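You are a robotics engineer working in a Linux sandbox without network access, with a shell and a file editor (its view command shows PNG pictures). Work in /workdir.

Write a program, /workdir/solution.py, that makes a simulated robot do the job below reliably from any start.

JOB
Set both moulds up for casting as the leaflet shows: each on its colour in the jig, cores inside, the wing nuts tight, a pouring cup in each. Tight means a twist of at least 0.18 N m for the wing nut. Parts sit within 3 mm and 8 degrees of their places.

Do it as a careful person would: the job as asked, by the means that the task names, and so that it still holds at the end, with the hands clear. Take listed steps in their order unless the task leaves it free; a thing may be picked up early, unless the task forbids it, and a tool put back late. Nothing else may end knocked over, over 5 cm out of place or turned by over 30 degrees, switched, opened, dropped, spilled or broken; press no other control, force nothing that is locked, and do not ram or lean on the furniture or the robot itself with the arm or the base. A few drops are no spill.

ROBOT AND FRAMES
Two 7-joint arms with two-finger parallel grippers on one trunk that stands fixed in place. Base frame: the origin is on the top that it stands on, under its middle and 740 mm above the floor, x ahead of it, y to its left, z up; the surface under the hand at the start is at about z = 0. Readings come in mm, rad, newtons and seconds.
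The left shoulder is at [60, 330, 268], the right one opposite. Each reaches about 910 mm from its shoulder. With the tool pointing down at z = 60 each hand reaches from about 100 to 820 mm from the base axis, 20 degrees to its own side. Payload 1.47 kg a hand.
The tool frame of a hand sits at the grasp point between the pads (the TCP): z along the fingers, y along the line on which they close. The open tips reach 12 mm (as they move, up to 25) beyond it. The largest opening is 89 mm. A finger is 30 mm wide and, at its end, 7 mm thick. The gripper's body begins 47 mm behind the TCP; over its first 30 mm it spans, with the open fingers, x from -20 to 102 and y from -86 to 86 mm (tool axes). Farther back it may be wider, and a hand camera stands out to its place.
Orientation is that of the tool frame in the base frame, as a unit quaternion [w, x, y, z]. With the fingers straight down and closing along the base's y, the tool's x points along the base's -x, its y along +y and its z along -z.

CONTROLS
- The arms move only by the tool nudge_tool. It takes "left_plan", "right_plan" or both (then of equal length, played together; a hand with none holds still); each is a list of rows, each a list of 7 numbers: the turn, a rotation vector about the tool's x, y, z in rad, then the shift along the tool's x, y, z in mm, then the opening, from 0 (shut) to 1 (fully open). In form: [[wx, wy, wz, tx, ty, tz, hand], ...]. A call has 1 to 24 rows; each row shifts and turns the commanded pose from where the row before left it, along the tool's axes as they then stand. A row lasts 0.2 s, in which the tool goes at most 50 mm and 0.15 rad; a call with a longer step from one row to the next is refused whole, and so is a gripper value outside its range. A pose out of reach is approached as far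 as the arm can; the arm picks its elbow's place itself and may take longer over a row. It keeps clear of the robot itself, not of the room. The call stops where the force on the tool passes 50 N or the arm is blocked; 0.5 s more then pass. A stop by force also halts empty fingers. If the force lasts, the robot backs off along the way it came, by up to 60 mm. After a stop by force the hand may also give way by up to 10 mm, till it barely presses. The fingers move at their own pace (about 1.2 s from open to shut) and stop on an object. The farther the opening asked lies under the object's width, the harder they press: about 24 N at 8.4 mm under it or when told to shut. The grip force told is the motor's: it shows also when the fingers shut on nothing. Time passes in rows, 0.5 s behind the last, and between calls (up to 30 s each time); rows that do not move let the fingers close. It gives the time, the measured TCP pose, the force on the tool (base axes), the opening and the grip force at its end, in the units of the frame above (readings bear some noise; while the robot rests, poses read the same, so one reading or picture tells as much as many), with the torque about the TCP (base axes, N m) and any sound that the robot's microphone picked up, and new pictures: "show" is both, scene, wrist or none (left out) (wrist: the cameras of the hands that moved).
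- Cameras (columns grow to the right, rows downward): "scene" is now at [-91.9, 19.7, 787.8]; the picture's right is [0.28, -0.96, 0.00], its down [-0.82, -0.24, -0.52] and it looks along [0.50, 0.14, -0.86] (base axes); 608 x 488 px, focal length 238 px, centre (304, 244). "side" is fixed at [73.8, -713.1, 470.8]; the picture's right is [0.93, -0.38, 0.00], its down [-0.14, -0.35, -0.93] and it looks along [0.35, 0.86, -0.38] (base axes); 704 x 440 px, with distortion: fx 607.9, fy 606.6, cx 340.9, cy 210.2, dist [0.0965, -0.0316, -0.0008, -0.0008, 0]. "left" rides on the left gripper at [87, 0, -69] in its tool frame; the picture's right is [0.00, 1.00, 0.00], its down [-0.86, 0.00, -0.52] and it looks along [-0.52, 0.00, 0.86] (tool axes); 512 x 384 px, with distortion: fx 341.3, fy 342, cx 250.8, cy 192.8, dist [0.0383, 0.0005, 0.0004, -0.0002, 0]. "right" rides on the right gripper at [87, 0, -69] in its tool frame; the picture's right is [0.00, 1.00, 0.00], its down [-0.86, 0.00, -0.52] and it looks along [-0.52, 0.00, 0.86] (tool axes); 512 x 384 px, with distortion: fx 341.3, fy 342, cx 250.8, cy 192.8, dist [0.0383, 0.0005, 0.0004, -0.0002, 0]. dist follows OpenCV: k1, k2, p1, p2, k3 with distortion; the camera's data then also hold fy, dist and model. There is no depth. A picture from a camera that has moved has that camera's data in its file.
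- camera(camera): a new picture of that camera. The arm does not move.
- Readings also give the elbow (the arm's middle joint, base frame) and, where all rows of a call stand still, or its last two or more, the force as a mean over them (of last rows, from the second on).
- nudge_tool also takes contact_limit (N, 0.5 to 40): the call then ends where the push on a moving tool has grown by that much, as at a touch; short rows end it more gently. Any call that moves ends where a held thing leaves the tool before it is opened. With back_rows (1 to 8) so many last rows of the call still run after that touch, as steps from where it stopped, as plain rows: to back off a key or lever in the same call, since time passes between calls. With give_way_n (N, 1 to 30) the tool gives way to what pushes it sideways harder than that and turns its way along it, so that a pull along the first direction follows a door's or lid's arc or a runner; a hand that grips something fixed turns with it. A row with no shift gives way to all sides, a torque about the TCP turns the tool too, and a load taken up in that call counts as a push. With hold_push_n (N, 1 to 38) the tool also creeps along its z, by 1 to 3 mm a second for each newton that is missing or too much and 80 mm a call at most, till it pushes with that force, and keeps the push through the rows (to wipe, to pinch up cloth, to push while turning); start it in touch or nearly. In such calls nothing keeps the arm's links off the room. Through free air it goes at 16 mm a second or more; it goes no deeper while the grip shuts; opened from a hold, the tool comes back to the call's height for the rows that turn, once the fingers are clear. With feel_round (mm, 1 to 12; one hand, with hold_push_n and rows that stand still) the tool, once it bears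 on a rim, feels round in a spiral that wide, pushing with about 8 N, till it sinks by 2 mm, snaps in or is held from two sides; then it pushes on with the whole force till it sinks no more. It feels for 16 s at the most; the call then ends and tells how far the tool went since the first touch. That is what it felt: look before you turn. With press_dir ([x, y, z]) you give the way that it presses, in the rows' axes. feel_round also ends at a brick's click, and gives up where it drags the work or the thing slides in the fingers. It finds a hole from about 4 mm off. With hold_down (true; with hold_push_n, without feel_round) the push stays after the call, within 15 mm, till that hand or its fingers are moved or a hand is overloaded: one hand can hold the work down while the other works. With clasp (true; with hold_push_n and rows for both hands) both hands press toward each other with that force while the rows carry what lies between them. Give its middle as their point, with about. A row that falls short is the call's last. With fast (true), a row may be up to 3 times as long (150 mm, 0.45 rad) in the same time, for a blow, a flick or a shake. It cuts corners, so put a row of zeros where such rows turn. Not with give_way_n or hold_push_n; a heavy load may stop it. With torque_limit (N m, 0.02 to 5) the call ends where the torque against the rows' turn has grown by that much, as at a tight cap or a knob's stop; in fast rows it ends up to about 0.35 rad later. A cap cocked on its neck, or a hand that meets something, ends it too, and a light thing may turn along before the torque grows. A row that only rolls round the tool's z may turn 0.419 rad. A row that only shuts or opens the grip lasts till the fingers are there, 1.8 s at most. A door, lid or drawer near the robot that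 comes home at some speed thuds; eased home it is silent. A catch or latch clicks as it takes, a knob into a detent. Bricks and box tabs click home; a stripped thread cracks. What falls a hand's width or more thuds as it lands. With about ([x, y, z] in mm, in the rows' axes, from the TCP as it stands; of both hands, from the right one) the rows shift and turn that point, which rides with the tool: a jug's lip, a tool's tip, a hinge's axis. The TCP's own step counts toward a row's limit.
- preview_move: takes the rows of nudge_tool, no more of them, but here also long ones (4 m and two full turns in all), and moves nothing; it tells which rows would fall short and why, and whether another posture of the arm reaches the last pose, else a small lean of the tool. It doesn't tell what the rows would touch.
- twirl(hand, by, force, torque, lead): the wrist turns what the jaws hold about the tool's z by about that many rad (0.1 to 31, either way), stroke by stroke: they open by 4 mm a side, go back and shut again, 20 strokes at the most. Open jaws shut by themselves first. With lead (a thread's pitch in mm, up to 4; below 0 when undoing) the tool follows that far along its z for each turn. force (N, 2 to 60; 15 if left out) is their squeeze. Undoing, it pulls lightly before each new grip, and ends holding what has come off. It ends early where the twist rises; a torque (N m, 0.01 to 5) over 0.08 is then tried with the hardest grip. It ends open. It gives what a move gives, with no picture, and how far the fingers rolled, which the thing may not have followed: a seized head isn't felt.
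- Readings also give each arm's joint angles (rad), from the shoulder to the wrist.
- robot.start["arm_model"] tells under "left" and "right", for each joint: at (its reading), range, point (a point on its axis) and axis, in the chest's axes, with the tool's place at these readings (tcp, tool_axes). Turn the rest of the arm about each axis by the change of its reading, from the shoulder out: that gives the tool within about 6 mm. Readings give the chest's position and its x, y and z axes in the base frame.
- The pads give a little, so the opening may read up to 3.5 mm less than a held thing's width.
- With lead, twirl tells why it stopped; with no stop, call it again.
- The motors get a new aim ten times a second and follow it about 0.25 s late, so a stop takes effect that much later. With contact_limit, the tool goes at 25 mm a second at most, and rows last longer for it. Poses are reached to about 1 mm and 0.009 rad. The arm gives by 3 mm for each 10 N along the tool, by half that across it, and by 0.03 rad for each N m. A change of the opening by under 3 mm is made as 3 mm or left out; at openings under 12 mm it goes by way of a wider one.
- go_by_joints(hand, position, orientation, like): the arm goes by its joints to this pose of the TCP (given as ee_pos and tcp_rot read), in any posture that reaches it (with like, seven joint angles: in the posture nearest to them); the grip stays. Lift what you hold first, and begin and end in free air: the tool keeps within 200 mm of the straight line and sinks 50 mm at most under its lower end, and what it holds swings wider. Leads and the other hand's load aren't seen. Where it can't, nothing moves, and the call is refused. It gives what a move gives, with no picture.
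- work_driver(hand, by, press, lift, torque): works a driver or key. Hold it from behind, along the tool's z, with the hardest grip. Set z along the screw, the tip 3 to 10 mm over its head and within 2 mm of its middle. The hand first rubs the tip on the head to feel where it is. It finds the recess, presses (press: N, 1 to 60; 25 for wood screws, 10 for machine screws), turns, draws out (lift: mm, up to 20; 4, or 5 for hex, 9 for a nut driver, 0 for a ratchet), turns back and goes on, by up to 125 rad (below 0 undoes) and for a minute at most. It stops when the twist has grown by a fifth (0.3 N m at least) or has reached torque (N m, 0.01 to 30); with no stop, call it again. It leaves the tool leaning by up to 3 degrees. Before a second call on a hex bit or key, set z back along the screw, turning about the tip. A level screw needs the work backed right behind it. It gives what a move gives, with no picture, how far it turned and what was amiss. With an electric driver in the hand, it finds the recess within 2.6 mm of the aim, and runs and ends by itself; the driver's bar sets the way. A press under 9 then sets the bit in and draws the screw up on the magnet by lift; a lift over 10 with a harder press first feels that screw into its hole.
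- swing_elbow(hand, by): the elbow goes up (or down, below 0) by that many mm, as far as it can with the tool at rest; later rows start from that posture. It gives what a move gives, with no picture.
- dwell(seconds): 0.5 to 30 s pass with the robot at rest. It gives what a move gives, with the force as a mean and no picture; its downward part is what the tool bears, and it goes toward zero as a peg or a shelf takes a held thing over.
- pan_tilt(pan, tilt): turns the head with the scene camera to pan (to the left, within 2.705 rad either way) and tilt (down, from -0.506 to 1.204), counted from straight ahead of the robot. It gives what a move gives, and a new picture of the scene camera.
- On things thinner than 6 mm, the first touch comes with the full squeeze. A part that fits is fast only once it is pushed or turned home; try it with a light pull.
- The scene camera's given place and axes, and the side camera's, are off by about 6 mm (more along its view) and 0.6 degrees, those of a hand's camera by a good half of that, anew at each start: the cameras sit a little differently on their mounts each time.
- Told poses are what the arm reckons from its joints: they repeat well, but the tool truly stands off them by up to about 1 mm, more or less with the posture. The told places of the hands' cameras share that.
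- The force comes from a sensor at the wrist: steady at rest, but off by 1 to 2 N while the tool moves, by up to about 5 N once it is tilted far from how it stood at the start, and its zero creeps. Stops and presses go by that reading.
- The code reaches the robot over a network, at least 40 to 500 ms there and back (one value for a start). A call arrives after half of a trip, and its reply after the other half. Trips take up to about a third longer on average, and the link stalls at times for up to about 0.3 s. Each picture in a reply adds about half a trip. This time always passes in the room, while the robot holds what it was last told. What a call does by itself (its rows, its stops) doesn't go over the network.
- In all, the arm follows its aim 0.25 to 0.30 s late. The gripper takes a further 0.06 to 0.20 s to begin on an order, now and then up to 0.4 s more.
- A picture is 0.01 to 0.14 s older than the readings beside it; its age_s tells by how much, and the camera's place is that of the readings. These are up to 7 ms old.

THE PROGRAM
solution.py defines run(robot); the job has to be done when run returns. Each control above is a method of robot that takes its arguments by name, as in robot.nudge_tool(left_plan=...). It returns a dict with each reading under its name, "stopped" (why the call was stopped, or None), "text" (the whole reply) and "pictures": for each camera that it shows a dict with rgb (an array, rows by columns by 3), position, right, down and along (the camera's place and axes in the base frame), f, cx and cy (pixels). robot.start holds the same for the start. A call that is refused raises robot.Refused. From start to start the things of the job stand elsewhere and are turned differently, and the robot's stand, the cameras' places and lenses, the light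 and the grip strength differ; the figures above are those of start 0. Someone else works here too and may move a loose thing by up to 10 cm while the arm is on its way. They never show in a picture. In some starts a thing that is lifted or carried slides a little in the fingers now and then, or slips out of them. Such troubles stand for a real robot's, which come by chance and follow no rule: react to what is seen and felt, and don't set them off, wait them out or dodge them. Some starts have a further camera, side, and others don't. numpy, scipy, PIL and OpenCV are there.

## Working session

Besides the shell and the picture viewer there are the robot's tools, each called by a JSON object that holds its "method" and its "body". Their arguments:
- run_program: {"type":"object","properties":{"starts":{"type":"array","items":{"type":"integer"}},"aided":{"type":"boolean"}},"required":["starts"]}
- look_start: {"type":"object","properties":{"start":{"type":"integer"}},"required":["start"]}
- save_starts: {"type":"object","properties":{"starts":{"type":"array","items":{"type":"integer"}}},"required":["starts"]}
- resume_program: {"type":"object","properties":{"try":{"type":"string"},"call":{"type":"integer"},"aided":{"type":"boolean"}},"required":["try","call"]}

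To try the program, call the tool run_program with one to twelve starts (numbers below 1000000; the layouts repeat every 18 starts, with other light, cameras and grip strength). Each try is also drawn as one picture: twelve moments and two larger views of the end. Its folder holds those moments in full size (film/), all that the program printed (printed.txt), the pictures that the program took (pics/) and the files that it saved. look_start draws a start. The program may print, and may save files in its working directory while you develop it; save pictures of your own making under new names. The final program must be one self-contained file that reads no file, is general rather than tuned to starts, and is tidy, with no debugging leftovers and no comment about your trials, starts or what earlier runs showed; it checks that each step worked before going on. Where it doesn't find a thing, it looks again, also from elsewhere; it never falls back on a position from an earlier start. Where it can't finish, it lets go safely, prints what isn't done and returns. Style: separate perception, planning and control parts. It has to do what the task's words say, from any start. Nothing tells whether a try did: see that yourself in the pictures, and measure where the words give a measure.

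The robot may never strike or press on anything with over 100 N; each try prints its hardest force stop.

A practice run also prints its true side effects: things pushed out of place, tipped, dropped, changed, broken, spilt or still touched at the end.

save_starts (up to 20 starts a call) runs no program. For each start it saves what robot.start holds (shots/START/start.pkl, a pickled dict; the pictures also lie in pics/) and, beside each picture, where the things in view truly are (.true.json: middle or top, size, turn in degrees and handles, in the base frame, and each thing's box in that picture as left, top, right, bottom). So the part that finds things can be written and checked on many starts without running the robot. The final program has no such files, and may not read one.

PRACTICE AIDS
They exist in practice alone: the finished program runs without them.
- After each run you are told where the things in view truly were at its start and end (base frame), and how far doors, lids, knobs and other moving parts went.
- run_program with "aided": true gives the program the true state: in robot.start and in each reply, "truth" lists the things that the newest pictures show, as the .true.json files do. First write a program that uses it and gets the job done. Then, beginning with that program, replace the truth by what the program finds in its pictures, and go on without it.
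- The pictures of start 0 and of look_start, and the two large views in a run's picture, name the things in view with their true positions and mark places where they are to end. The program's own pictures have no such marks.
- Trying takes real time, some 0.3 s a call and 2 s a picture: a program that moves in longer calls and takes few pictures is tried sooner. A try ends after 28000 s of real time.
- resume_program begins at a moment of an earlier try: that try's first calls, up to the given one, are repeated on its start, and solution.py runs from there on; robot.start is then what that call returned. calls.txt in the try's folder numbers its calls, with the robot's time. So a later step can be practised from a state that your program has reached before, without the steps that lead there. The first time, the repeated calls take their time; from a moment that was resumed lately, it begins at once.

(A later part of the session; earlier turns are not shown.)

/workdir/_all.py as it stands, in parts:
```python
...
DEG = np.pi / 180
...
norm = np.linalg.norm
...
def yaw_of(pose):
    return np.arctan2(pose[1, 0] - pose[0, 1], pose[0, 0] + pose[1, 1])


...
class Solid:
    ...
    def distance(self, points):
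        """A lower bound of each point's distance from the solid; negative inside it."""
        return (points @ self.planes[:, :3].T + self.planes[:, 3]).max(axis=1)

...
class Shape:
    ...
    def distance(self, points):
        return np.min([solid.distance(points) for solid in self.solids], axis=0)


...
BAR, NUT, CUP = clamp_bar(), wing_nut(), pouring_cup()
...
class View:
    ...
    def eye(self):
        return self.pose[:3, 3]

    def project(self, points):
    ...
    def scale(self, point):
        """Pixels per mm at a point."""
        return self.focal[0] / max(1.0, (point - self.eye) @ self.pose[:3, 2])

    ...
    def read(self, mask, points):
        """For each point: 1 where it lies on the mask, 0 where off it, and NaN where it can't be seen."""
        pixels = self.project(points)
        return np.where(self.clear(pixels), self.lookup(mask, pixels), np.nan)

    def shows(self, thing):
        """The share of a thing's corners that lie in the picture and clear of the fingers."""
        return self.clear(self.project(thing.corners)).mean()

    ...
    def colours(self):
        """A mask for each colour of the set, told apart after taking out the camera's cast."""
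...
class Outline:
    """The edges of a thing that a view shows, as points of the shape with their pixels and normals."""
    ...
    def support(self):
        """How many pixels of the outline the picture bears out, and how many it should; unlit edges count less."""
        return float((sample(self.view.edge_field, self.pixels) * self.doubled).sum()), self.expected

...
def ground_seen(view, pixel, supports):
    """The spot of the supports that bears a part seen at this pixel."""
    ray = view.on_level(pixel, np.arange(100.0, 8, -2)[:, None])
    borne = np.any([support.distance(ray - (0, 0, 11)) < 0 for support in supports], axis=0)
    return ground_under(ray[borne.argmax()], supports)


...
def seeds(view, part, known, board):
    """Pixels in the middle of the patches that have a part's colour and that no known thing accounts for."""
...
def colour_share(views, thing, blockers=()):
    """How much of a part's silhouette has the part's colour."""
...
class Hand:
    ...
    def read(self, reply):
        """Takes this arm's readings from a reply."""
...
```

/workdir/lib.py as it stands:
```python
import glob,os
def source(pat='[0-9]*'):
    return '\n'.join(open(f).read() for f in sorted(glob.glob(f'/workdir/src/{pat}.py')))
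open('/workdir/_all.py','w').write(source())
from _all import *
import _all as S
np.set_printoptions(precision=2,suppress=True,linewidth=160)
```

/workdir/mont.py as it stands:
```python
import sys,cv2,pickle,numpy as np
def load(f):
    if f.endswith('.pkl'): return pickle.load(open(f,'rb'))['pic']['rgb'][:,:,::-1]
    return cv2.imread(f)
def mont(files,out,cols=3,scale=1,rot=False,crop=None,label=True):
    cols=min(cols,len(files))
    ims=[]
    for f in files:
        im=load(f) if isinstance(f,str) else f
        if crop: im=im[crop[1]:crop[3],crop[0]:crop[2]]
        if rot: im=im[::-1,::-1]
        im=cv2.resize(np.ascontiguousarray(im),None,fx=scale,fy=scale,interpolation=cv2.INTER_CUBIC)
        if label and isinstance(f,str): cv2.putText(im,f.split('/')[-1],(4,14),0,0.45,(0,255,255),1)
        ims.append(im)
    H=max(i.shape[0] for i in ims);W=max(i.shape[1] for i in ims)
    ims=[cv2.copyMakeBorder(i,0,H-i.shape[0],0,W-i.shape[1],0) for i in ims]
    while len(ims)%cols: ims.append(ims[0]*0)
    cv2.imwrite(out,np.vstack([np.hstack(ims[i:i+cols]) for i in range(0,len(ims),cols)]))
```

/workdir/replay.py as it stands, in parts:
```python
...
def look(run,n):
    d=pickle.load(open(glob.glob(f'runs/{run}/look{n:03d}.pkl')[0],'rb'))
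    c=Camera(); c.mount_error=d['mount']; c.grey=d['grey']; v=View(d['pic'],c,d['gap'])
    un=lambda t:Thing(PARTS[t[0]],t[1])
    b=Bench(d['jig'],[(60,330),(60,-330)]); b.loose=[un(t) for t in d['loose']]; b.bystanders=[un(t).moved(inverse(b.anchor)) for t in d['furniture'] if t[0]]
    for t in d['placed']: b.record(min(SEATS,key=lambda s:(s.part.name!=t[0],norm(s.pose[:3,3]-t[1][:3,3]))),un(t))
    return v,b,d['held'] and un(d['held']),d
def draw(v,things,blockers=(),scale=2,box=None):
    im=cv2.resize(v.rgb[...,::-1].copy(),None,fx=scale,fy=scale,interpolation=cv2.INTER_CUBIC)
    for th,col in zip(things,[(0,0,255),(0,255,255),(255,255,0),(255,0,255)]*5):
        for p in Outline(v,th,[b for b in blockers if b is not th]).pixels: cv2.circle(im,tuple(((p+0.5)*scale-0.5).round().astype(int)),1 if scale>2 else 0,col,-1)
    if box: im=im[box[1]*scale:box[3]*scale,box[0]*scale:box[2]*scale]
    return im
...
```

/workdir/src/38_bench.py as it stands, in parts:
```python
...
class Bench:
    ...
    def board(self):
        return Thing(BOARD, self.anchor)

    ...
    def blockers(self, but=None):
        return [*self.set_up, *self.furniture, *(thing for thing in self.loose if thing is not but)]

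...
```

```bash
cd /workdir && grep -n "found\|stock" runs/050_start104/printed.txt | head -8 | cut -c1-900; cat > t_nut.py <<'E'
from replay import *
import sys
S.LOG=lambda *a:None
ims=[]
for n in range(1,30):
    try: v,b,h,d=look('050_start104',n)
    except Exception as e: print(n,e); continue
    p=v.project(np.array([195,315,12.]))
    print(n,v.eye.round(),p.round(),round(v.scale(np.array([195,315,12.])),2))
    p=np.ravel(p)
    if 20<p[0]<490 and 20<p[1]<365:
        x,y=p.astype(int); c=cv2.copyMakeBorder(v.rgb,50,50,50,50,0)[y:y+100,x:x+100]
        ims.append(cv2.resize(c[...,::-1],None,fx=4,fy=4,interpolation=cv2.INTER_CUBIC))
cv2.imwrite('m1.png',np.hstack(ims[:4]))
E
rm -f m1.png; python -W ignore t_nut.py
```

```text
1 [378. -35. 410.] [176. 464.] 0.78
2 [448. -84. 195.] [172. 461.] 0.86
3 [ 315. -122.  195.] [420. 441.] 0.92
4 [221. -48. 196.] [658. 310.] 1.29
5 [368. -22. 252.] [134. 637.] 1.23
6 [485.  31. 195.] [-100.  364.] 1.14
7 [440. 111. 195.] [-425.   45.] 2.0
8 [505.  91. 459.] [215. 459.] 0.73
9 [519. 284. 459.] [255. 411.] 0.73
10 [509. 481. 460.] [294. 436.] 0.73
11 [405. 590. 410.] [316. 296.] 0.69
12 [474. 237. 391.] [242. 250.] 0.73
13 [346. -10. 430.] [186. 334.] 0.68
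14 [366.  85. 411.] [ 2. 80.] 0.88
15 [432. 137. 195.] [-417.   -6.] 2.13
16 [478.  27. 195.] [-110.  355.] 1.15
17 [442. -57. 195.] [143. 445.] 0.9
18 [357.  71. 252.] [-190.   -4.] 1.5
19 [296. 166. 195.] [ -95. -891.] 4.93
20 [205.  84. 195.] [1055. -735.] 4.11
21 [504. -47. 454.] [-122.  224.] 0.76
22 [ 513. -237.  454.] [-233.  334.] 0.75
23 [ 511. -434.  453.] [-258.  545.] 0.73
24 [ 439. -525.  394.] [-121.  413.] 0.56
25 [ 447. -153.  393.] [-282.   53.] 0.95
26 [317.  36. 435.] [  2. -47.] 0.92
27 [301. 260. 171.] [ 80. 112.] 1.95
28 [302. 260. 127.] [ 39. 162.] 2.41
29 [426.  57. 129.] [-134.  341.] 1.42
```

View /workdir/m1.png

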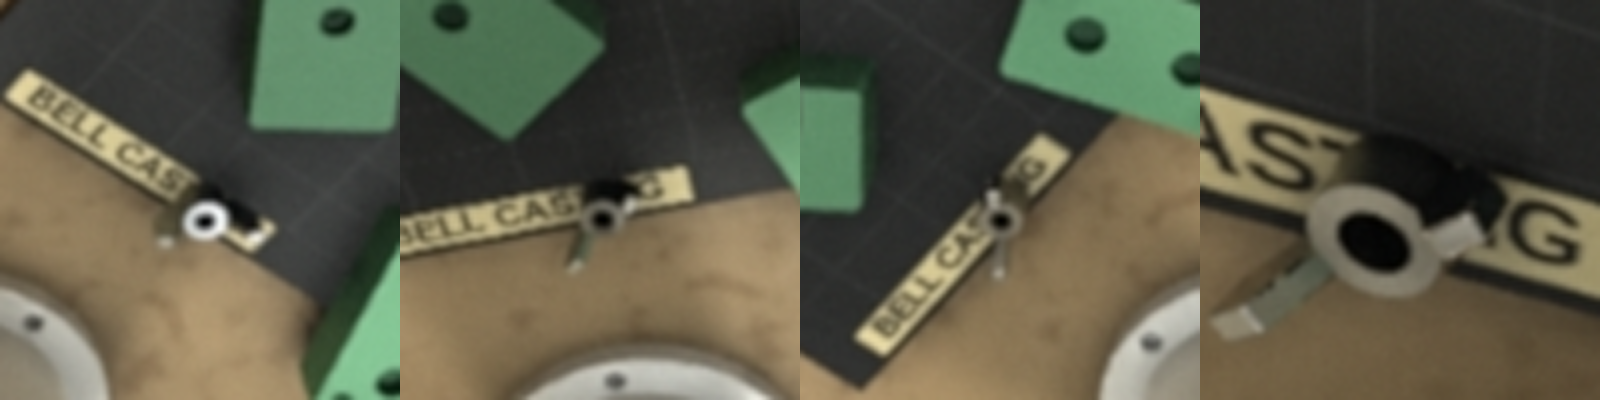

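```bash
cd /workdir; ls runs/050_start104 | head -8; grep -an "found\|stock" runs/050_start104/printed.txt | head -8 | cut -c1-900
```

```text
calls.txt
film
film.png
log.txt
look001.pkl
look002.pkl
look003.pkl
look004.pkl
```

```bash
cd /workdir && grep -an "found\|stock" runs/050_start104/log.txt | head -8 | cut -c1-1100; cat src/30_vision.py
```

```text
3:  found [('clamp bar', 444, 20, 14, 1, 1386), ('upper gre', 286, 340, 19, 0, 523), ('lower pin', 239, -158, 22, 0, 468), ('lower gre', 202, 224, 22, 0, 438), ('cup stand', 404, 326, 15, 0, 244), ('pouring c', 407, 359, 30, 0, 235), ('upper pin', 283, -246, 17, 2, 203), ('small bra', 399, -2, 19, 0, 135), ('pouring c', 368, -212, 30, 0, 61), ('large bra', 519, -1, 12, 90, 36), ('pouring c', 362, -237, 21, 70, 35), ('pouring c', 425, -236, 29, 180, 10), ('wing nut', 194, 315, 19, 0, 8)]
4:  found [('clamp bar', 444, 20, 14, 0, 1386), ('lower pin', 241, -158, 22, 0, 601), ('upper pin', 286, -245, 19, 1, 537), ('upper gre', 286, 340, 19, 0, 523), ('lower gre', 202, 224, 21, 0, 438), ('large bra', 376, -300, 18, 0, 328), ('cup stand', 405, -285, 15, 0, 299), ('cup stand', 404, 326, 15, 0, 244), ('pouring c', 407, 359, 30, 0, 235), ('pouring c', 370, -213, 29, 0, 204), ('small bra', 399, -2, 19, 0, 135), ('wing nut', 429, -238, 19, 0, 115), ('small bra', 523, -1, 7, 90, 51), ('wing nut', 194, 315, 19, 0, 8)]
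5:stock [('lower pin', 241, -158, 21, 601), ('upper pin', 286, -245, 19, 537), ('lower gre', 202, 224, 21, 438), ('upper gre', 286, 340, 19, 523), ('clamp bar', 444, 20, 14, 1386), ('cup stand', 405, -285, 15, 299), ('cup stand', 404, 326, 15, 244), ('large bra', 376, -300, 19, 328), ('small bra', 399, -2, 19, 135), ('small bra', 523, -1, 7, 51), ('pouring c', 407, 359, 30, 235), ('pouring c', 370, -213, 30, 204), ('wing nut', 429, -238, 20, 115), ('wing nut', 194, 315, 19, 8)]
30:  found [('lower pin', 299, -156, 22, 0, 314)]

# ----------------------------------------------------------------------------
# Perception: cameras and the fitting of shapes to the edges in their pictures
# ----------------------------------------------------------------------------

UNSUPPORTED_EDGE_COST = 0.25
SURE_SCORE = 50.0
SEARCH_BORDER = 80


class Camera:
    """What has been learnt about one camera: how it sits on its mount, and its colour cast."""

    def __init__(self):
        self.mount_error = frame()
        self.grey = None


class View:
    """One picture. A hand's view knows the tool's pose and the fingers that stand in its way."""

    def __init__(self, picture, camera, gap=None):
        self.rgb, self.camera = picture["rgb"], camera
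        left, _, right = np.linalg.svd(np.array([picture[axis] for axis in ("right", "down", "along")]).T)
        self.told = frame(picture["position"], left @ right)
        self.focal = np.array([picture["f"], picture.get("fy", picture["f"])])
        self.middle = np.array([picture["cx"], picture["cy"]])
        self.distortion = np.array(picture.get("dist", np.zeros(5)), float)
        self.size = np.array(self.rgb.shape[1::-1])
        self.tool = self.told @ inverse(CAMERA_MOUNT)
        self.fingers = [] if gap is None else [Thing(finger_shape(round(gap)), self.tool)]

    @property
    def pose(self):
        return self.told @ self.camera.mount_error

    @property
    def eye(self):
        return self.pose[:3, 3]

    def project(self, points):
        pose = self.pose
        local = (np.asarray(points, float) - pose[:3, 3]) @ pose[:3, :3]
        depth = np.maximum(local[..., 2], 1.0)
        x, y = np.clip(local[..., 0] / depth, -3, 3), np.clip(local[..., 1] / depth, -3, 3)
        k1, k2, p1, p2, k3 = self.distortion
        square = np.minimum(x * x + y * y, 1.5)
        gain = 1 + square * (k1 + square * (k2 + square * k3))
        bent = (x * gain + 2 * p1 * x * y + p2 * (square + 2 * x * x),
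                y * gain + 2 * p2 * x * y + p1 * (square + 2 * y * y))
        return np.stack(bent, axis=-1) * self.focal + self.middle

    def rays(self, pixels):
        plain = (np.asarray(pixels, float).reshape(-1, 1, 2) - self.middle) / self.focal
        straight = cv2.undistortPoints(plain, np.eye(3), self.distortion).reshape(-1, 2)
        return np.c_[straight, np.ones(len(straight))] @ self.pose[:3, :3].T

    def on_level(self, pixels, z):
        """Where the rays through these pixels meet the level plane at height z."""
        rays = self.rays(pixels)
        return self.eye + rays * (z - self.eye[2]) / np.minimum(rays[:, 2:], -1e-3)

    def scale(self, point):
        """Pixels per mm at a point."""
        return self.focal[0] / max(1.0, (point - self.eye) @ self.pose[:3, 2])

    def inside(self, pixels, border=3):
        return ((pixels >= border) & (pixels < self.size - 1 - border)).all(axis=-1)

    def silhouette(self, things, grow=0):
        mask = np.zeros(self.rgb.shape[:2], np.uint8)
        for thing in things:
            for solid in thing.shape.solids:
                pixels = self.project(apply(thing.pose, solid.corners)).round().astype(np.int32)
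                cv2.fillConvexPoly(mask, cv2.convexHull(pixels), 1)
        return cv2.dilate(mask, disc(grow)) > 0

    def lookup(self, mask, pixels):
        columns, rows = np.moveaxis(np.clip(pixels.round().astype(int), 0, self.size - 1), -1, 0)
        return mask[rows, columns]

    def clear(self, pixels):
        return self.inside(pixels) & ~self.lookup(self.finger_mask, pixels)

    def read(self, mask, points):
        """For each point: 1 where it lies on the mask, 0 where off it, and NaN where it can't be seen."""
        pixels = self.project(points)
        return np.where(self.clear(pixels), self.lookup(mask, pixels), np.nan)

    def shows(self, thing):
        """The share of a thing's corners that lie in the picture and clear of the fingers."""
        return self.clear(self.project(thing.corners)).mean()

    @cached_property
    def finger_mask(self):
        return self.silhouette(self.fingers, grow=4)

    @cached_property
    def smooth(self):
        return cv2.GaussianBlur(self.rgb.astype(np.float32), (0, 0), 0.7)

    @cached_property
    def colours(self):
        """A mask for each colour of the set, told apart after taking out the camera's cast."""
        red, green, blue = np.moveaxis(np.log(self.smooth * self.camera.grey.mean() / self.camera.grey + 4), 2, 0)
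        warm, cool = red - green, blue - green
        grey = (np.abs(warm) < 0.09) & (np.abs(cool + 0.03) < 0.12)
        return {"green": (warm < -0.18) & (cool < -0.08), "pink": (warm + cool > 0.28) & (warm > 0.2),
                "brass": cool < -0.42, "wood": (warm > 0.07) & (cool < -0.28), "grey": grey,
                "paper": grey & (green > np.log(self.camera.grey.mean()) + 0.35), "blue": cool - warm > 0.25}

    @cached_property
    def light(self):
        """The picture in linear light, where blur does not move an edge."""
        return cv2.GaussianBlur((self.rgb.astype(np.float32) / 255) ** 2.2, (0, 0), 0.7)

    @cached_property
    def edge_field(self):
        """Per pixel, the clearer of the edges in brightness and in hue; see edge_vectors."""
        logs = np.log(cv2.GaussianBlur(self.smooth, (0, 0), 0.6) + 15)
        plain, hue = edge_vectors(self.smooth, 3), edge_vectors(logs - logs.mean(axis=2, keepdims=True), 0.018)
        return np.where(norm(plain, axis=2, keepdims=True) > norm(hue, axis=2, keepdims=True), plain, hue)

    @cached_property
    def wide_edge_field(self):
        return cv2.copyMakeBorder(cv2.GaussianBlur(self.edge_field, (0, 0), 1.2), *[SEARCH_BORDER] * 4, 0)


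def edge_vectors(image, noise):
    """Per pixel, the strength of the edge there (0 to 1) as a vector at twice its normal's angle."""
    dx, dy = (cv2.Scharr(image, -1, *order, scale=1 / 32) for order in ((1, 0), (0, 1)))
    doubled = np.dstack([(dx * dx - dy * dy).sum(axis=2), (2 * dx * dy).sum(axis=2)])
    energy = norm(doubled, axis=2) + 1e-9
    slope = np.sqrt(energy)
    strength = (slope / (cv2.dilate(slope, disc(2)) + noise)) ** 2
    return doubled * (strength / energy)[..., None]


def disc(radius):
    return cv2.getStructuringElement(cv2.MORPH_ELLIPSE, (2 * radius + 1, 2 * radius + 1))


def sample(image, pixels):
    """The image's channels at pixel positions that need not be whole."""
    where = [pixels[..., 1], pixels[..., 0]]
    return np.stack([map_coordinates(image[..., channel], where, order=1, mode="nearest")
                     for channel in range(image.shape[2])], axis=-1)


def may_hide(blocker, thing, eye):
    """A quick test by bounding spheres."""
    sight, offset = thing.centre - eye, blocker.centre - eye
    share = np.clip(offset @ sight / (sight @ sight), 0, 1)
    return norm(offset - share * sight) < blocker.shape.radius + thing.shape.radius


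class Outline:
    """The edges of a thing that a view shows, as points of the shape with their pixels and normals."""

    def __init__(self, view, thing, blockers=(), edges=None):
        eye = apply(inverse(thing.pose), view.eye)
        edges = thing.shape.edges if edges is None else edges
        sight = eye - edges.points
        front_a, front_b = (np.einsum("ij,ij->i", face, sight) > 0 for face in (edges.face_a, edges.face_b))
        edges = edges[np.where(edges.sharp, front_a | front_b, front_a ^ front_b)]
        if len(thing.shape.solids) > 1:
            edges = edges[~np.any([solid.hides(edges.points, eye) for solid in thing.shape.solids], axis=0)]
        at_hand = norm(thing.centre - view.tool[:3, 3]) < thing.shape.radius + 60
        for other in [other for other in blockers if may_hide(other, thing, view.eye)] + view.fingers * int(at_hand):
            edges = edges[~other.hides(apply(thing.pose, edges.points), view.eye, 0.4)]
        pixels = view.project(apply(thing.pose, edges.points))
        along = view.project(apply(thing.pose, edges.points + 0.1 * edges.tangents)) - pixels
        stretch = norm(along, axis=1) + 1e-9
        kept = view.inside(pixels) if at_hand else view.clear(pixels)
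        self.view, self.points, self.pixels = view, edges.points[kept], pixels[kept]
        self.normals = (along[:, ::-1] * (1, -1) / stretch[:, None])[kept]
        self.lengths = (edges.lengths * stretch * 10)[kept]
        lit = np.maximum(edges.face_a @ thing.pose[2, :3], edges.face_b @ thing.pose[2, :3]) > 0.8
        self.expected = self.lengths @ np.where(lit, 1, 0.5)[kept]

    @property
    def doubled(self):
        x, y = self.normals.T
        return np.c_[x * x - y * y, 2 * x * y] * self.lengths[:, None]

    def support(self):
        """How many pixels of the outline the picture bears out, and how many it should; unlit edges count less."""
        return float((sample(self.view.edge_field, self.pixels) * self.doubled).sum()), self.expected

    def rough_score(self):
        """A score that forgives an error of a pixel or two."""
        support = (sample(self.view.wide_edge_field, self.pixels + SEARCH_BORDER) * self.doubled).sum()
        return support - 0.5 * UNSUPPORTED_EDGE_COST * self.expected

    def best_shift(self, reach):
        """The shift in pixels that lays the outline best on the picture's edges, and how well."""
        pixels = self.pixels.round().astype(int)
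        low, high = pixels.min(axis=0), pixels.max(axis=0) + 1
        pattern = np.zeros((*(high - low)[::-1], 2), np.float32)
        np.add.at(pattern, tuple((pixels - low).T[::-1]), self.doubled)
        (left, top), (right, bottom) = low - reach + SEARCH_BORDER, high + reach + SEARCH_BORDER
        scores = cv2.matchTemplate(self.view.wide_edge_field[top:bottom, left:right], pattern, cv2.TM_CCORR)
        _, best, _, offset = cv2.minMaxLoc(scores)
        return np.array(offset) - reach, best - 0.5 * UNSUPPORTED_EDGE_COST * self.expected

    def nearby_edges(self, reach):
        """For each point, the pixel of the picture's edge within reach along its normal, and a weight."""
        steps = np.arange(-reach - 1.5, reach + 1.6, 0.5)
        line = self.pixels[:, None] + steps[:, None] * self.normals[:, None]
        seen, light = (sample(image, line) for image in (self.view.smooth, self.view.light))
        slope, light_slope = (norm(profile[:, 2:] - profile[:, :-2], axis=2) for profile in (seen, light))
        steps, each = steps[1:-1], np.arange(len(line))
        is_peak = (slope[:, 1:-1] >= slope[:, :-2]) & (slope[:, 1:-1] >= slope[:, 2:])
        appeal = is_peak * np.sqrt(slope[:, 1:-1]) * np.exp(-0.5 * (steps[1:-1] / reach) ** 2)
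        peak = np.clip(appeal.argmax(axis=1) + 1, 2, len(steps) - 3)
        strength = slope[each, peak] * (appeal.max(axis=1) > 0)
        peak = peak - 1 + np.array([light_slope[each, peak + step] for step in (-1, 0, 1)]).argmax(axis=0)
        before, here, after = (light_slope[each, peak + step] for step in (-1, 0, 1))
        fraction = np.clip(0.5 * (before - after) / np.minimum(before - 2 * here + after, -1e-9), -1, 1)
        found = self.pixels + (steps[peak] + 0.5 * fraction)[:, None] * self.normals
        return found, self.lengths / 3 * strength ** 2 / (strength ** 2 + 12 ** 2)


def judge(views, thing, blockers=()):
    """Scores a thing: the edge length that the views bear out, less a cost for all of its length."""
    support, length = np.sum([Outline(view, thing, blockers).support() for view in views], axis=0)
    return replace(thing, score=support - UNSUPPORTED_EDGE_COST * length), support / max(length, 1.0)


def rough_score(views, thing):
    return sum(Outline(view, thing).rough_score() for view in views)


def refine(views, thing, slack, blockers=(), axes=np.eye(3), reaches=(3, 2, 1.5, 1.5)):
    """Fits a thing's pose to the views' edges. slack: how far it may be off, along and about the axes."""
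    stiffness = np.diag(1 / np.square(slack))
    moved = np.zeros(6)
    for reach in reaches:
        slopes, misses, weights = [], [], []
        for view in views:
            outline = Outline(view, thing, blockers)
            if len(outline.points):
                found, weight = outline.nearby_edges(reach)
                points = apply(thing.pose, outline.points)
                pull = np.stack([((view.project(points + 0.1 * axis) - outline.pixels) * outline.normals).sum(axis=1)
                                 for axis in np.eye(3)], axis=1) * 10
                slopes.append(np.c_[pull @ axes, np.cross(points - thing.centre, pull) @ axes])
                misses.append(((found - outline.pixels) * outline.normals).sum(axis=1))
                weights.append(weight)
        if not slopes:
            break
        slope, miss, weight = np.vstack(slopes), np.concatenate(misses), np.concatenate(weights)
        step = np.zeros(6)
        for spread in reach * np.array([1, 0.5, 0.3, 0.25]):
            trust = weight / (1 + ((miss - slope @ step) / spread) ** 2) / 0.4 ** 2
            step = np.linalg.solve(slope.T @ (slope * trust[:, None]) + stiffness,
                                   slope.T @ (trust * miss) - stiffness @ moved)
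        moved += step
        motion = shift(*thing.centre + axes @ step[:3]) @ turn(*axes @ step[3:]) @ shift(*-thing.centre)
        thing = replace(thing, pose=motion @ thing.pose)
    return judge(views, thing, blockers)[0]


def slide(view, thing, reach, blockers=()):
    """Slides a thing on its level by up to reach pixels to where it suits the view best."""
    outline = Outline(view, thing, blockers)
    if len(outline.points) < 8:
        return replace(thing, score=-np.inf)
    offset, score = outline.best_shift(int(min(reach, SEARCH_BORDER)))
    centre = view.on_level(view.project(thing.centre) + offset, thing.centre[2])[0]
    return Thing(thing.shape, shift(*centre - thing.centre) @ thing.pose, score)


def calibrate(views, jig):
    """Finds a hand camera's mount error and the jig's place on the board together, from views of the patches.
    Gives the jig, and by how many pixels its edges are missed."""
    camera, patches = views[0].camera, Edges(np.vstack(PATCHES))
    slack = np.array([30, 30, 0.2, 3.5, 3.5, 5, 0.006, 0.006, 0.006])
    known = np.r_[np.zeros(3), camera.mount_error[:3, 3], turn_of(camera.mount_error)]

    def take(values):
        camera.mount_error = shift(*values[3:6]) @ turn(*values[6:])
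        return Thing(JIG, shift(*values[:2]) @ jig.pose @ turn(z=values[2]))

    def misses(values):
        pose = take(values).pose
        return np.concatenate([((outline.view.project(apply(pose, outline.points)) - found) * outline.normals).sum(1)
                               for outline, found, _ in seen])

    for reach in (20, 12, 8, 5, 3, 2, 2):
        outlines = [Outline(view, take(known), edges=patches) for view in views]
        seen = [(outline, *outline.nearby_edges(reach)) for outline in outlines if len(outline.points)]
        weight = np.minimum(np.concatenate([weight for _, _, weight in seen]), 1)
        for spread in (reach / 2, reach / 4):
            trust = np.sqrt(weight / (1 + (misses(known) / spread) ** 2))
            known = least_squares(lambda values: np.r_[trust * misses(values), 1.5 * values / slack],
                                  known, x_scale=slack, max_nfev=3).x
    return take(known), float(np.median(np.abs(misses(known))))
```

```bash
cd /workdir && cat src/20_models.py; cat lib.py; cat dataset.py | head -60
```

```text
# ----------------------------------------------------------------------------
# Models of the parts, the jig and the hand
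# ----------------------------------------------------------------------------

BOARD_THICKNESS = 9.0
PLATE_THICKNESS = 14.0
PATCH_THICKNESS = 0.4
HALF_HEIGHT = 20.0
BAR_THICKNESS = 10.0
MOULD_OFFSET = 36.0
STUD_OFFSET = 90.0
STUD_HEIGHT = 57.0
THREAD_LEAD = 1.25
CAVITY_DEPTH = 8.0
CUP_SINKS = 15.5
CAVITIES = {"pink": [(12.4, 0.0)], "green": [(7.4, 19.0), (7.4, -19.0)]}
PINS = ((33, -15), (-33, 15))


@dataclass(frozen=True, eq=False)
class Grip:
    """A pair of opposite faces: their distance, their (x, z) points, and the turn about z that lays them across y."""
    width: float
    contacts: np.ndarray
    yaw: float = 0.0


def face_points(xs, zs):
    return np.array([(x, 0, z) for x in xs for z in np.arange(zs[0], zs[1] + 0.1, 0.5)])


class Part(Shape):
    """A kind of loose part. Its frame sits under its middle, as it stands in the finished set-up.

    rests: the other ways in which it is apt to lie. on_side: the way of lying from which it can be stood up.
    safe_lean: from how far it falls back onto its foot. is_soft: whether a grip squashes it.
    """

    def __init__(self, name, colour, solids, markings=(), grips=(), rests=(), on_side=None, safe_lean=0.0,
                 is_round=False, is_soft=False):
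        super().__init__(solids, markings, colour)
        self.name, self.grips, self.is_round, self.is_soft = name, grips, is_round, is_soft
        self.rests, self.on_side, self.safe_lean = [frame(), *rests], next(iter(rests), on_side), safe_lean
        self.spins = [turn(z=yaw * DEG) for yaw in range(0, 360, 15 if is_round else 180)]

    @cached_property
    def tilts(self):
        """Turns that stand for all the ways in which it can lean."""
        leans = np.arange(0, 181, 15) * DEG
        counts = [1 if self.is_round else max(1, round(12 * np.sin(lean))) for lean in leans]
        return [turn(y=lean) @ turn(z=np.pi * index / count)
                for lean, count in zip(leans, counts) for index in range(count)]


def mould_half(colour, lower):
    solids = [slab(84, 48, HALF_HEIGHT, 2)]
    if lower:
        solids += [lathe([(4.5, HALF_HEIGHT), (2.8, HALF_HEIGHT + 5)], *xy, sides=16) for xy in PINS]
        holes = [marking(ring(radius, HALF_HEIGHT, x)) for radius, x in CAVITIES[colour]]
    else:
        holes = [marking(ring(5.8, HALF_HEIGHT))]
        holes += [marking(ring(radius + 2.5, 0, x), -1) for radius, x in CAVITIES[colour]]
        holes += [marking(ring(4.8, 0, *xy), -1) for xy in PINS]
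    grips = [Grip(48, face_points(range(-38, 39, 4), (0, HALF_HEIGHT))),
             Grip(84, face_points(range(-22, 23, 4), (0, HALF_HEIGHT)), 90 * DEG)]
    return Part(f"{'lower' if lower else 'upper'} {colour} mould half", colour, solids, holes, grips,
                on_side=turn(x=90 * DEG), safe_lean=20 * DEG, is_soft=True)


def core(size, radius, safe_lean):
    body = lathe([(radius - 0.8, 0), (radius, 0.8), (radius, 15.8), (radius - 2.4, 19)])
    return Part(f"{size} brass core", "brass", [body], grips=[Grip(2 * radius, face_points([0], (1, 16)))],
                is_round=True, rests=[turn(y=90 * DEG)], safe_lean=safe_lean)


def clamp_bar():
    holes = [marking(ring(radius, z, side * x), facing)
             for radius, x in ((4.9, STUD_OFFSET), (7.7, MOULD_OFFSET))
             for side in (1, -1) for z, facing in ((BAR_THICKNESS, 1), (0, -1))]
    grips = [Grip(46, face_points(range(-96, 97, 4), (0, BAR_THICKNESS)))]
    return Part("clamp bar", "wood", [slab(208, 45.8, BAR_THICKNESS, 5)], holes, grips)


def wing_nut():
    wing = ((7, 2), (18.8, 10.5), (18.5, 21), (13, 21), (7, 11))
    wings = [Solid([(side * x, y, z) for x, z in wing for y in (-1.7, 1.7)], 1.8) for side in (1, -1)]
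    bore = [marking(ring(4.35, 11.6)), marking(ring(4.35, 0), -1)]
    grips = [Grip(17.4, face_points([0], (0, 11.5))), Grip(38, face_points([0], (12, 21)), 90 * DEG)]
    return Part("wing nut", "grey", [lathe([(8.9, 0), (7.5, 11.6)]), *wings], bore, grips,
                rests=[turn(x=97 * DEG), turn(x=122 * DEG)], safe_lean=34 * DEG)


def pouring_cup():
    stem, bowl = lathe([(4, 0), (5.2, 1.5), (5.2, 18)]), lathe([(5.2, 18), (16, 29), (16, 41)])
    return Part("pouring cup", "grey", [stem, bowl], [marking(ring(14.5, 41))], [Grip(32, face_points([0], (29, 41)))],
                is_round=True, is_soft=True, rests=[turn(y=69.5 * DEG), turn(y=90 * DEG), turn(y=180 * DEG)])


LOWER = {colour: mould_half(colour, True) for colour in CAVITIES}
UPPER = {colour: mould_half(colour, False) for colour in CAVITIES}
CORE = {"pink": core("large", 11.9, 28 * DEG), "green": core("small", 6.9, 19 * DEG)}
BAR, NUT, CUP = clamp_bar(), wing_nut(), pouring_cup()
ALIKE_WHEN_FLIPPED = (*LOWER.values(), *UPPER.values(), *CORE.values())
CUP_STAND = Part("cup stand", "wood", [box((-15, 15), (-15, 15), (0, 12))], [marking(ring(6, 12))])
STOCK = {LOWER["pink"]: 1, UPPER["pink"]: 1, LOWER["green"]: 1, UPPER["green"]: 1, BAR: 1, CUP_STAND: 2,
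         CORE["pink"]: 1, CORE["green"]: 2, CUP: 2, NUT: 2}

# The jig's frame sits on the middle of its plate; its y points from the pink patch to the green one.
SIDE_OF = {"green": 1, "pink": -1}
PATCHES = [marking(rectangle(74, 40, PATCH_THICKNESS, y=side * MOULD_OFFSET)) for side in (1, -1)]
POSTS = [solid for y in (STUD_OFFSET, -STUD_OFFSET)
         for solid in (lathe([(7, 0), (7, 40.4)], y=y, sides=6),
                       lathe([(4, 40.4), (4, STUD_HEIGHT - 1), (3.1, STUD_HEIGHT)], y=y, sides=16))]
PLATE = Solid(np.vstack([rectangle(108.3, 208.2, 0), rectangle(109.6, 209.6, -PLATE_THICKNESS)]))
JIG = Shape([PLATE, *POSTS], PATCHES)
JIG_PIECES = [Shape([PLATE], colour="brown"), Shape(POSTS, colour="grey"),
              *(Shape([Solid(np.vstack([rectangle(74, 40, z, y=side * MOULD_OFFSET) for z in (0, PATCH_THICKNESS)]))],
                      colour=colour) for colour, side in SIDE_OF.items())]

JIG_HEIGHT = BOARD_THICKNESS + PLATE_THICKNESS
BOARD = Shape([box((-135, 185), (-400, 400), (-JIG_HEIGHT, -PLATE_THICKNESS), 8)])
TABLE = Shape([box((-1200, 1200), (-1200, 1200), (-100, -JIG_HEIGHT), 1000)])

# The leaflet's frame sits on the middle of its sheet's lower edge, a little above the table; it leans back along x.
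LEAFLET_WIDTH, LEAFLET_SLOPE, LEAFLET_LIFT = 420.0, 30 * DEG, 4.5
LEAFLET = Shape([Solid([(x, side * LEAFLET_WIDTH / 2, z) for side in (1, -1) for x, z in (
    (0, -LEAFLET_LIFT), (0, 0), (260 * np.tan(LEAFLET_SLOPE), 260), (193, -LEAFLET_LIFT))], 6)])

ROBOT_FOOT = Shape([lathe([(64, 0), (64, 16)], sides=16, spacing=10),
                    lathe([(48, 0), (48, 330)], sides=16, spacing=15)])

FULL_GAP = 88.8
TOOL_DOWN = turn(y=np.pi)
CAMERA_MOUNT = frame((86.7, 0, -69.4), turn(y=-31.2 * DEG)[:3, :3] @ turn(z=90 * DEG)[:3, :3])


def tip_depth(gap):
    """How far the finger tips reach beyond the TCP; they swing on 55 mm links."""
    return np.sqrt(55 ** 2 - (gap / 2 - 8.9) ** 2) - 30.0


@lru_cache(maxsize=None)
def finger_shape(gap):
    """Both fingers with their links, in the tool's frame."""
    pieces = (
        [(12.5, 0, 0), (15, 0, 2.5), (15, 0, 38), (12.5, 7, 0), (15, 7, 2.5), (15, 7, 38)],
        [(8, 0, 9), (8, 13.5, 9), (8, 0, 42), (8, 13.5, 42)],
        [(14, 4, 40), (14, 14, 40), (14, 31, 57), (14, 31, 68), (14, 4, 68)],
        [(7, 31, 57), (7, 49, 77), (7, 20, 95), (7, 20, 65)],
    )
    tip = tip_depth(gap)
    return Shape([Solid([(front * x, side * (gap / 2 + out), tip - back)
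                         for x, out, back in piece for front in (1, -1)], 4)
                  for piece in pieces for side in (1, -1)])


HAND_BODY = Shape([
    Solid(np.vstack([rectangle(48, 100, -47), rectangle(66, 100, -110), ring(38, -150, sides=12)]), 12),
    lathe([(45, -150), (50, -280)], sides=12, spacing=20),
    Solid([(x, y, z) for x, z in ((95, -50), (111, -72), (90, -84), (75, -62)) for y in (-14, 14)], 8),
    Solid([(x, y, z) for x, z in ((88, -80), (76, -70), (36, -112), (36, -100)) for y in (-6, 6)], 12),
    box((-58, -30), (-20, 20), (-122, -82), 10),
])

import glob,os
def source(pat='[0-9]*'):
    return '\n'.join(open(f).read() for f in sorted(glob.glob(f'/workdir/src/{pat}.py')))
open('/workdir/_all.py','w').write(source())
from _all import *
import _all as S
np.set_printoptions(precision=2,suppress=True,linewidth=160)
from lib import *
import pickle,glob
def load(f):
    d=pickle.load(open(f,'rb')); gap=88.8 if '009' in f else 0
    T={}
    for tr in d['truth']:
        for t in tr or []:
            if not any(k[0]==t['name'] and norm(np.subtract(k[1],t['centre']))<5 for k in T): T[(t['name'],tuple(t['centre']))]=t
    V={}
    for h in ('left','right'):
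        c=Camera(); c.mount_error=d[h]['mount']; V[h]=[View(p,c,gap) for p in d[h]['pics']]
    return d,V,list(T.values())
FILES=sorted(glob.glob('runs/009_*/survey.pkl')+glob.glob('runs/010_*/survey.pkl'))
PARTS={p.name:p for p in [*LOWER.values(),*UPPER.values(),*CORE.values(),BAR,NUT,CUP,CUP_STAND]}
def true_thing(t):
    p=PARTS[t['name']]; yaw=t['yaw']*DEG+(np.pi/2 if 'half' in p.name else 0)
    return Thing(p,frame(t['centre'])@turn(z=yaw)@shift(*-p.centre))
def crop(v,point,half=30,size=150,things=(),mask=None):
    c=v.project(np.array(point,float)); r=half*v.scale(np.array(point,float)); k=size/(2*r)
    M=np.array([[k,0,size/2-k*c[0]],[0,k,size/2-k*c[1]]])
    src=v.rgb[...,::-1].copy()
    if mask is not None: src=np.dstack([mask*255]*3).astype(np.uint8)
    im=cv2.warpAffine(src,M,(size,size),flags=cv2.INTER_CUBIC)
    for th in things:
        for p in Outline(v,th).pixels@M[:,:2].T+M[:,2]: cv2.circle(im,tuple(p.round().astype(int)),0,(0,0,255),-1)
    return im
def get(start):
    d,V,T=load([f for f in FILES if f'start{start}/' in f][0]); jig=Thing(JIG,d['left']['jig'])
    for h in V: V[h][0].camera.grey=board_grey(V[h],jig)
    return d,V,T,jig
```

```bash
cd /workdir && cat > t_nut.py <<'E'
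from replay import *
import sys
S.LOG=lambda *a:None
v,b,h,d=look('050_start104',27)
nuts=[t for t in b.loose if t.shape is NUT]
print([(t.centre,yaw_of(t.pose)/DEG) for t in nuts])
nut=min(nuts,key=lambda t:norm(t.centre-(195,315,19)))
views=[look('050_start104',n)[0] for n in (1,8,9,10,11,12,13)]
for w in views: w.camera=views[-1].camera
print(views[-1].camera.grey)
vv=look('050_start104',21)
import pickle
# left grey
for n in range(26,60):
    w,_,_,dd=look('050_start104',n)
    if w.eye[1]>100: views[-1].camera.grey=dd['grey']; print(n,dd['grey']); break
bl=b.blockers(but=nut)
ims=[]
for w in views:
    o=Outline(w,nut,bl); print(o.support(), round(colour_share([w],nut,bl),2), w.shows(nut))
    if w.shows(nut)>0.5:
        x,y=np.ravel(w.project(nut.centre)).astype(int)
        ims.append(draw(w,[nut],bl,8,(x-25,y-25,x+25,y+25)))
        m=w.colours['grey'][y-25:y+25,x-25:x+25]
        ims.append(cv2.resize(np.dstack([m*255]*3).astype(np.uint8),None,fx=8,fy=8,interpolation=0))
cv2.imwrite('m1.png',np.vstack([np.hstack(ims[0::2]),np.hstack(ims[1::2])]))
for w in views:
    sd=seeds(w,NUT,bl,b.board)
    print([ground_seen(w,p,b.supports).round().tolist() for p in sd if b.board.distance(ground_seen(w,p,b.supports)[None])[0]<170])
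E
rm -f m1.png; python -W ignore t_nut.py
```

```text
[(array([ 428.71, -238.28,   19.5 ]), np.float64(120.37479944133393)), (array([193.91, 314.97,  19.5 ]), np.float64(126.40092560188539))]
None
27 [58.3  58.78 56.77]
(0.0, np.float64(0.0)) 0.0 0.0
(0.0, np.float64(0.0)) 0.0 0.0
(0.0, np.float64(0.0)) 0.0 0.0
(0.0, np.float64(0.0)) 0.0 0.0
(39.278638470839496, np.float64(113.23993124854886)) 0.68 1.0
(25.582953717189767, np.float64(112.46127474118403)) 0.42 1.0
(24.59947525344287, np.float64(104.97599789239888)) 0.47 1.0
[[329.0, -243.0, 9.0], [284.0, -173.0, 9.0], [444.0, -16.0, 9.0], [286.0, -145.0, 9.0], [399.0, -1.0, 9.0], [443.0, 55.0, 9.0]]
[[444.0, -15.0, 9.0], [444.0, 57.0, 9.0], [287.0, -160.0, 9.0], [476.0, 461.0, 0.0], [448.0, 455.0, 0.0], [351.0, 372.0, 9.0]]
[[553.0, 533.0, 0.0], [445.0, 460.0, 0.0], [590.0, 588.0, 0.0], [481.0, 464.0, 0.0], [592.0, 554.0, 0.0], [444.0, -14.0, 9.0], [444.0, 57.0, 9.0], [421.0, 337.0, 9.0], [382.0, 572.0, 0.0], [416.0, 534.0, 0.0], [245.0, 2.0, 9.0]]
[[497.0, 582.0, 0.0], [589.0, 527.0, 0.0], [566.0, 504.0, 0.0], [421.0, 333.0, 9.0], [460.0, 132.0, 9.0], [444.0, 133.0, 9.0], [336.0, 348.0, 9.0]]
[[427.0, 535.0, 0.0], [557.0, 441.0, 0.0], [531.0, 447.0, 0.0], [334.0, 351.0, 9.0], [192.0, 309.0, 9.0], [305.0, 148.0, 9.0]]
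[[446.0, 128.0, 9.0], [444.0, 111.0, 9.0], [443.0, 493.0, 0.0], [514.0, 472.0, 0.0], [377.0, 561.0, 0.0], [492.0, 464.0, 0.0], [415.0, 534.0, 0.0], [405.0, 324.0, 9.0]]
[[284.0, -164.0, 9.0], [443.0, -16.0, 9.0], [285.0, -139.0, 9.0], [400.0, -2.0, 9.0], [443.0, 55.0, 9.0], [401.0, 478.0, 0.0], [201.0, 311.0, 9.0], [178.0, 341.0, 0.0]]
```

View /workdir/m1.png

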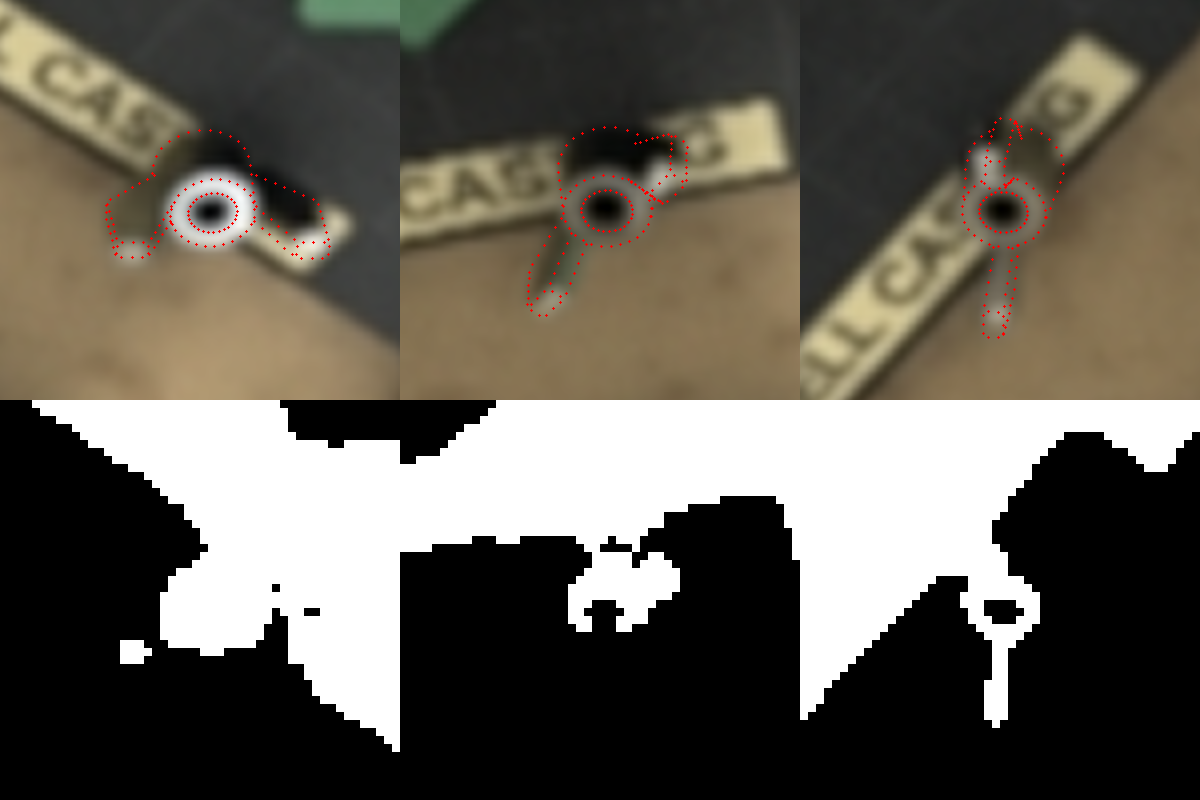

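```bash
cd /workdir && cat > t_nut2.py <<'E'
import glob,re,ast,os
import numpy as np
rows={}
for f in sorted(glob.glob('runs/0[3-5]*/log.txt')):
    L=open(f,errors='ignore').read().split('\n')
    if not any(l.startswith('stock') for l in L[:8]): continue
    fl=[l for l in L[:8] if l.startswith('  found')]
    c=ast.literal_eval(fl[-1][8:])
    run=f.split('/')[1]; s=int(run.split('start')[1])
    rows.setdefault(s%18,[]).append((run,[(x[1],x[2],x[4],x[5]) for x in c if x[0]=='wing nut'],[x[5] for x in c if x[0]=='small bra'],[x[5] for x in c if x[0]=='large bra'],[x[5] for x in c if x[0]=='pouring c']))
for k in sorted(rows):
    for r in rows[k][-3:]: print(k,*r)
E
python t_nut2.py | cut -c1-220; grep -a "Setback" runs/049_start104/printed.txt
```

```text
0 038_start54 [(395, -108, 0, 142), (284, 464, 0, 76)] [181, 163] [340] [226, 203]
1 042_start73 [(203, -447, 97, 101), (326, -282, 122, 5)] [130, 60] [326] [224, 182, 8]
3 042_start75 [(372, -248, 0, 125), (289, 438, 0, 92), (301, -228, 97, 0)] [148, 141] [378] [258, 172, 21, 18, 2]
4 038_start58 [(284, -355, 0, 118), (194, 370, 0, 28)] [163, 156] [356] [249, 246, 0]
5 042_start77 [(410, -295, 0, 105), (285, 414, 0, 102), (486, -157, 122, 2)] [186, 167] [323] [269, 195]
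6 046_start78 [(435, -258, 0, 176)] [105, 66] [269] [257, 186]
7 046_start79 [(371, -408, 0, 124), (235, 314, 0, 101)] [181, 148] [344] [246, 207, 11]
8 038_start62 [(479, -100, 1, 167), (285, 465, 0, 137)] [214, 191] [288] [246, 188, 46, 22]
8 046_start80 [(478, -99, 0, 125), (285, 466, 0, 89)] [177, 171] [279] [201, 177, 14, 5]
9 031_start45 [(456, -313, 1, 171), (284, 365, 0, 134)] [189, 172] [330] [259, 224]
9 040_start63 [(456, -314, 0, 127), (285, 364, 0, 89)] [202, 170] [285] [201, 174]
10 031_start46 [(285, 303, 0, 102), (353, -362, 1, 58)] [210, 186] [240] [228, 191]
10 040_start64 [(353, -361, 0, 138), (285, 301, 0, 109)] [208, 188] [269] [251, 197]
10 046_start82 [(285, 301, 0, 77), (353, -361, 0, 57)] [198, 183] [242] [208, 184, 30, 26, 17]
11 050_start101 [(460, -378, 0, 152), (286, 265, 0, 105)] [148, 144] [140] [251, 226, 1]
12 038_start66 [(387, 56, 0, 120)] [168, 105] [241] [244, 197, 43, 16, 13]
13 031_start49 [(390, -238, 0, 111), (233, 474, 0, 44), (495, -102, 98, 18)] [145, 113] [185] [278, 217]
13 040_start67 [(390, -238, 0, 131), (235, 475, 0, 61), (479, -109, 122, 6)] [212, 163] [205] [296, 258]
14 042_start86 [(428, -237, 0, 114), (195, 316, 0, 20), (371, -231, 122, 15)] [155, 72] [305] [224, 199]
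14 050_start104 [(429, -238, 0, 115), (194, 315, 0, 8)] [135, 51] [328] [235, 204]
15 040_start69 [(452, -388, 0, 185), (284, 191, 0, 144)] [192, 172] [334] [261, 255]
16 040_start70 [(444, -81, 0, 157), (270, 400, 0, 100), (283, 425, 122, 4)] [202, 195] [369] [235, 218, 26, 14]
17 038_start71 [(285, -266, 1, 118), (181, 414, 0, 82)] [171, 122] [255] [266, 248, 11, 0]
Setback: the small brass core has to be taken in another way.
Setback: the small brass core isn't where it was.
Setback: the upper green mould half slipped out of the fingers.
Setback: neither hand has a way to take the wing nut.
Setback: the wing nut isn't where it was.
Setback: the wing nut isn't where it was.
Setback: neither hand has a way to take the wing nut.
Setback: the wing nut isn't where it was.
```

```bash
cd /workdir && cat > t_nut3.py <<'E'
import glob,re,ast,os
for f in sorted(glob.glob('runs/0[3-5]*/log.txt')):
    L=open(f,errors='ignore').read().split('\n')
    st=next((i for i,l in enumerate(L) if l.startswith('stock')),-1)
    out=[]
    for i,l in enumerate(L):
        if i>st and l.startswith('  found'):
            c=ast.literal_eval(l[8:])
            if c and 'wing' in c[0][0] or not c:
                nxt=next((m for m in L[i+1:] if m.startswith(('  found','  gripped','SETBACK','  push'))),'')
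                out.append((c[0][1:] if c else None,nxt.strip()[:7]))
    if out: print(f.split('/')[1],out[:7])
E
python t_nut3.py | cut -c1-330 | tail -32
```

```text
031_start45 [((456, -313, 20, 0, 171), 'gripped')]
031_start46 [(None, 'found ['), (None, 'found ['), (None, 'found ['), (None, 'SETBACK'), (None, 'found ['), (None, 'SETBACK'), (None, 'found [')]
031_start49 [(None, 'found ['), (None, 'found [')]
038_start58 [((294, 279, 17, 118, 90), 'gripped')]
038_start66 [((199, 548, 19, 0, 73), 'gripped')]
039_start58 [((294, 279, 16, 117, 91), 'gripped')]
040_start63 [((235, 383, 19, 0, 129), 'gripped')]
040_start64 [((333, -181, 19, 0, 160), 'gripped')]
040_start69 [((452, -388, 19, 0, 185), 'gripped')]
042_start77 [((320, -20, 90, 11, 88), 'gripped')]
042_start86 [((328, 85, 83, 0, 117), 'gripped'), ((200, 313, 17, 97, 159), 'gripped'), ((405, 326, 38, 101, 10), 'SETBACK'), ((404, 324, 15, 56, 4), 'SETBACK'), ((306, 100, 87, 122, 9), 'SETBACK'), ((197, 339, 21, 59, 23), 'SETBACK'), ((204, 124, 20, 121, 15), 'SETBACK')]
043_start73 [((394, -156, 19, 0, 134), 'gripped'), ((357, -341, 15, 84, 16), 'SETBACK'), ((358, -331, 14, 71, 11), 'found ['), ((145, 266, 19, 0, 36), 'gripped')]
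044_start77 [((300, 332, 19, 0, 152), 'gripped')]
045_start86 [((203, 311, 9, 101, 68), 'gripped'), ((415, 219, 17, 97, 53), 'gripped')]
046_start78 [((207, 342, 19, 0, 5), 'gripped'), ((321, -70, 92, 15, 77), 'gripped')]
046_start79 [((371, -408, 20, 0, 124), 'gripped'), ((265, 86, 19, 0, 29), 'SETBACK'), ((253, 84, 4, 122, 15), 'found ['), ((253, 84, 30, 122, 15), 'found ['), ((253, 84, 30, 122, 15), 'found ['), ((253, 84, 30, 122, 15), 'found ['), ((253, 84, 30, 122, 15), 'SETBACK')]
046_start82 [((296, 246, 19, 0, 102), 'gripped')]
```

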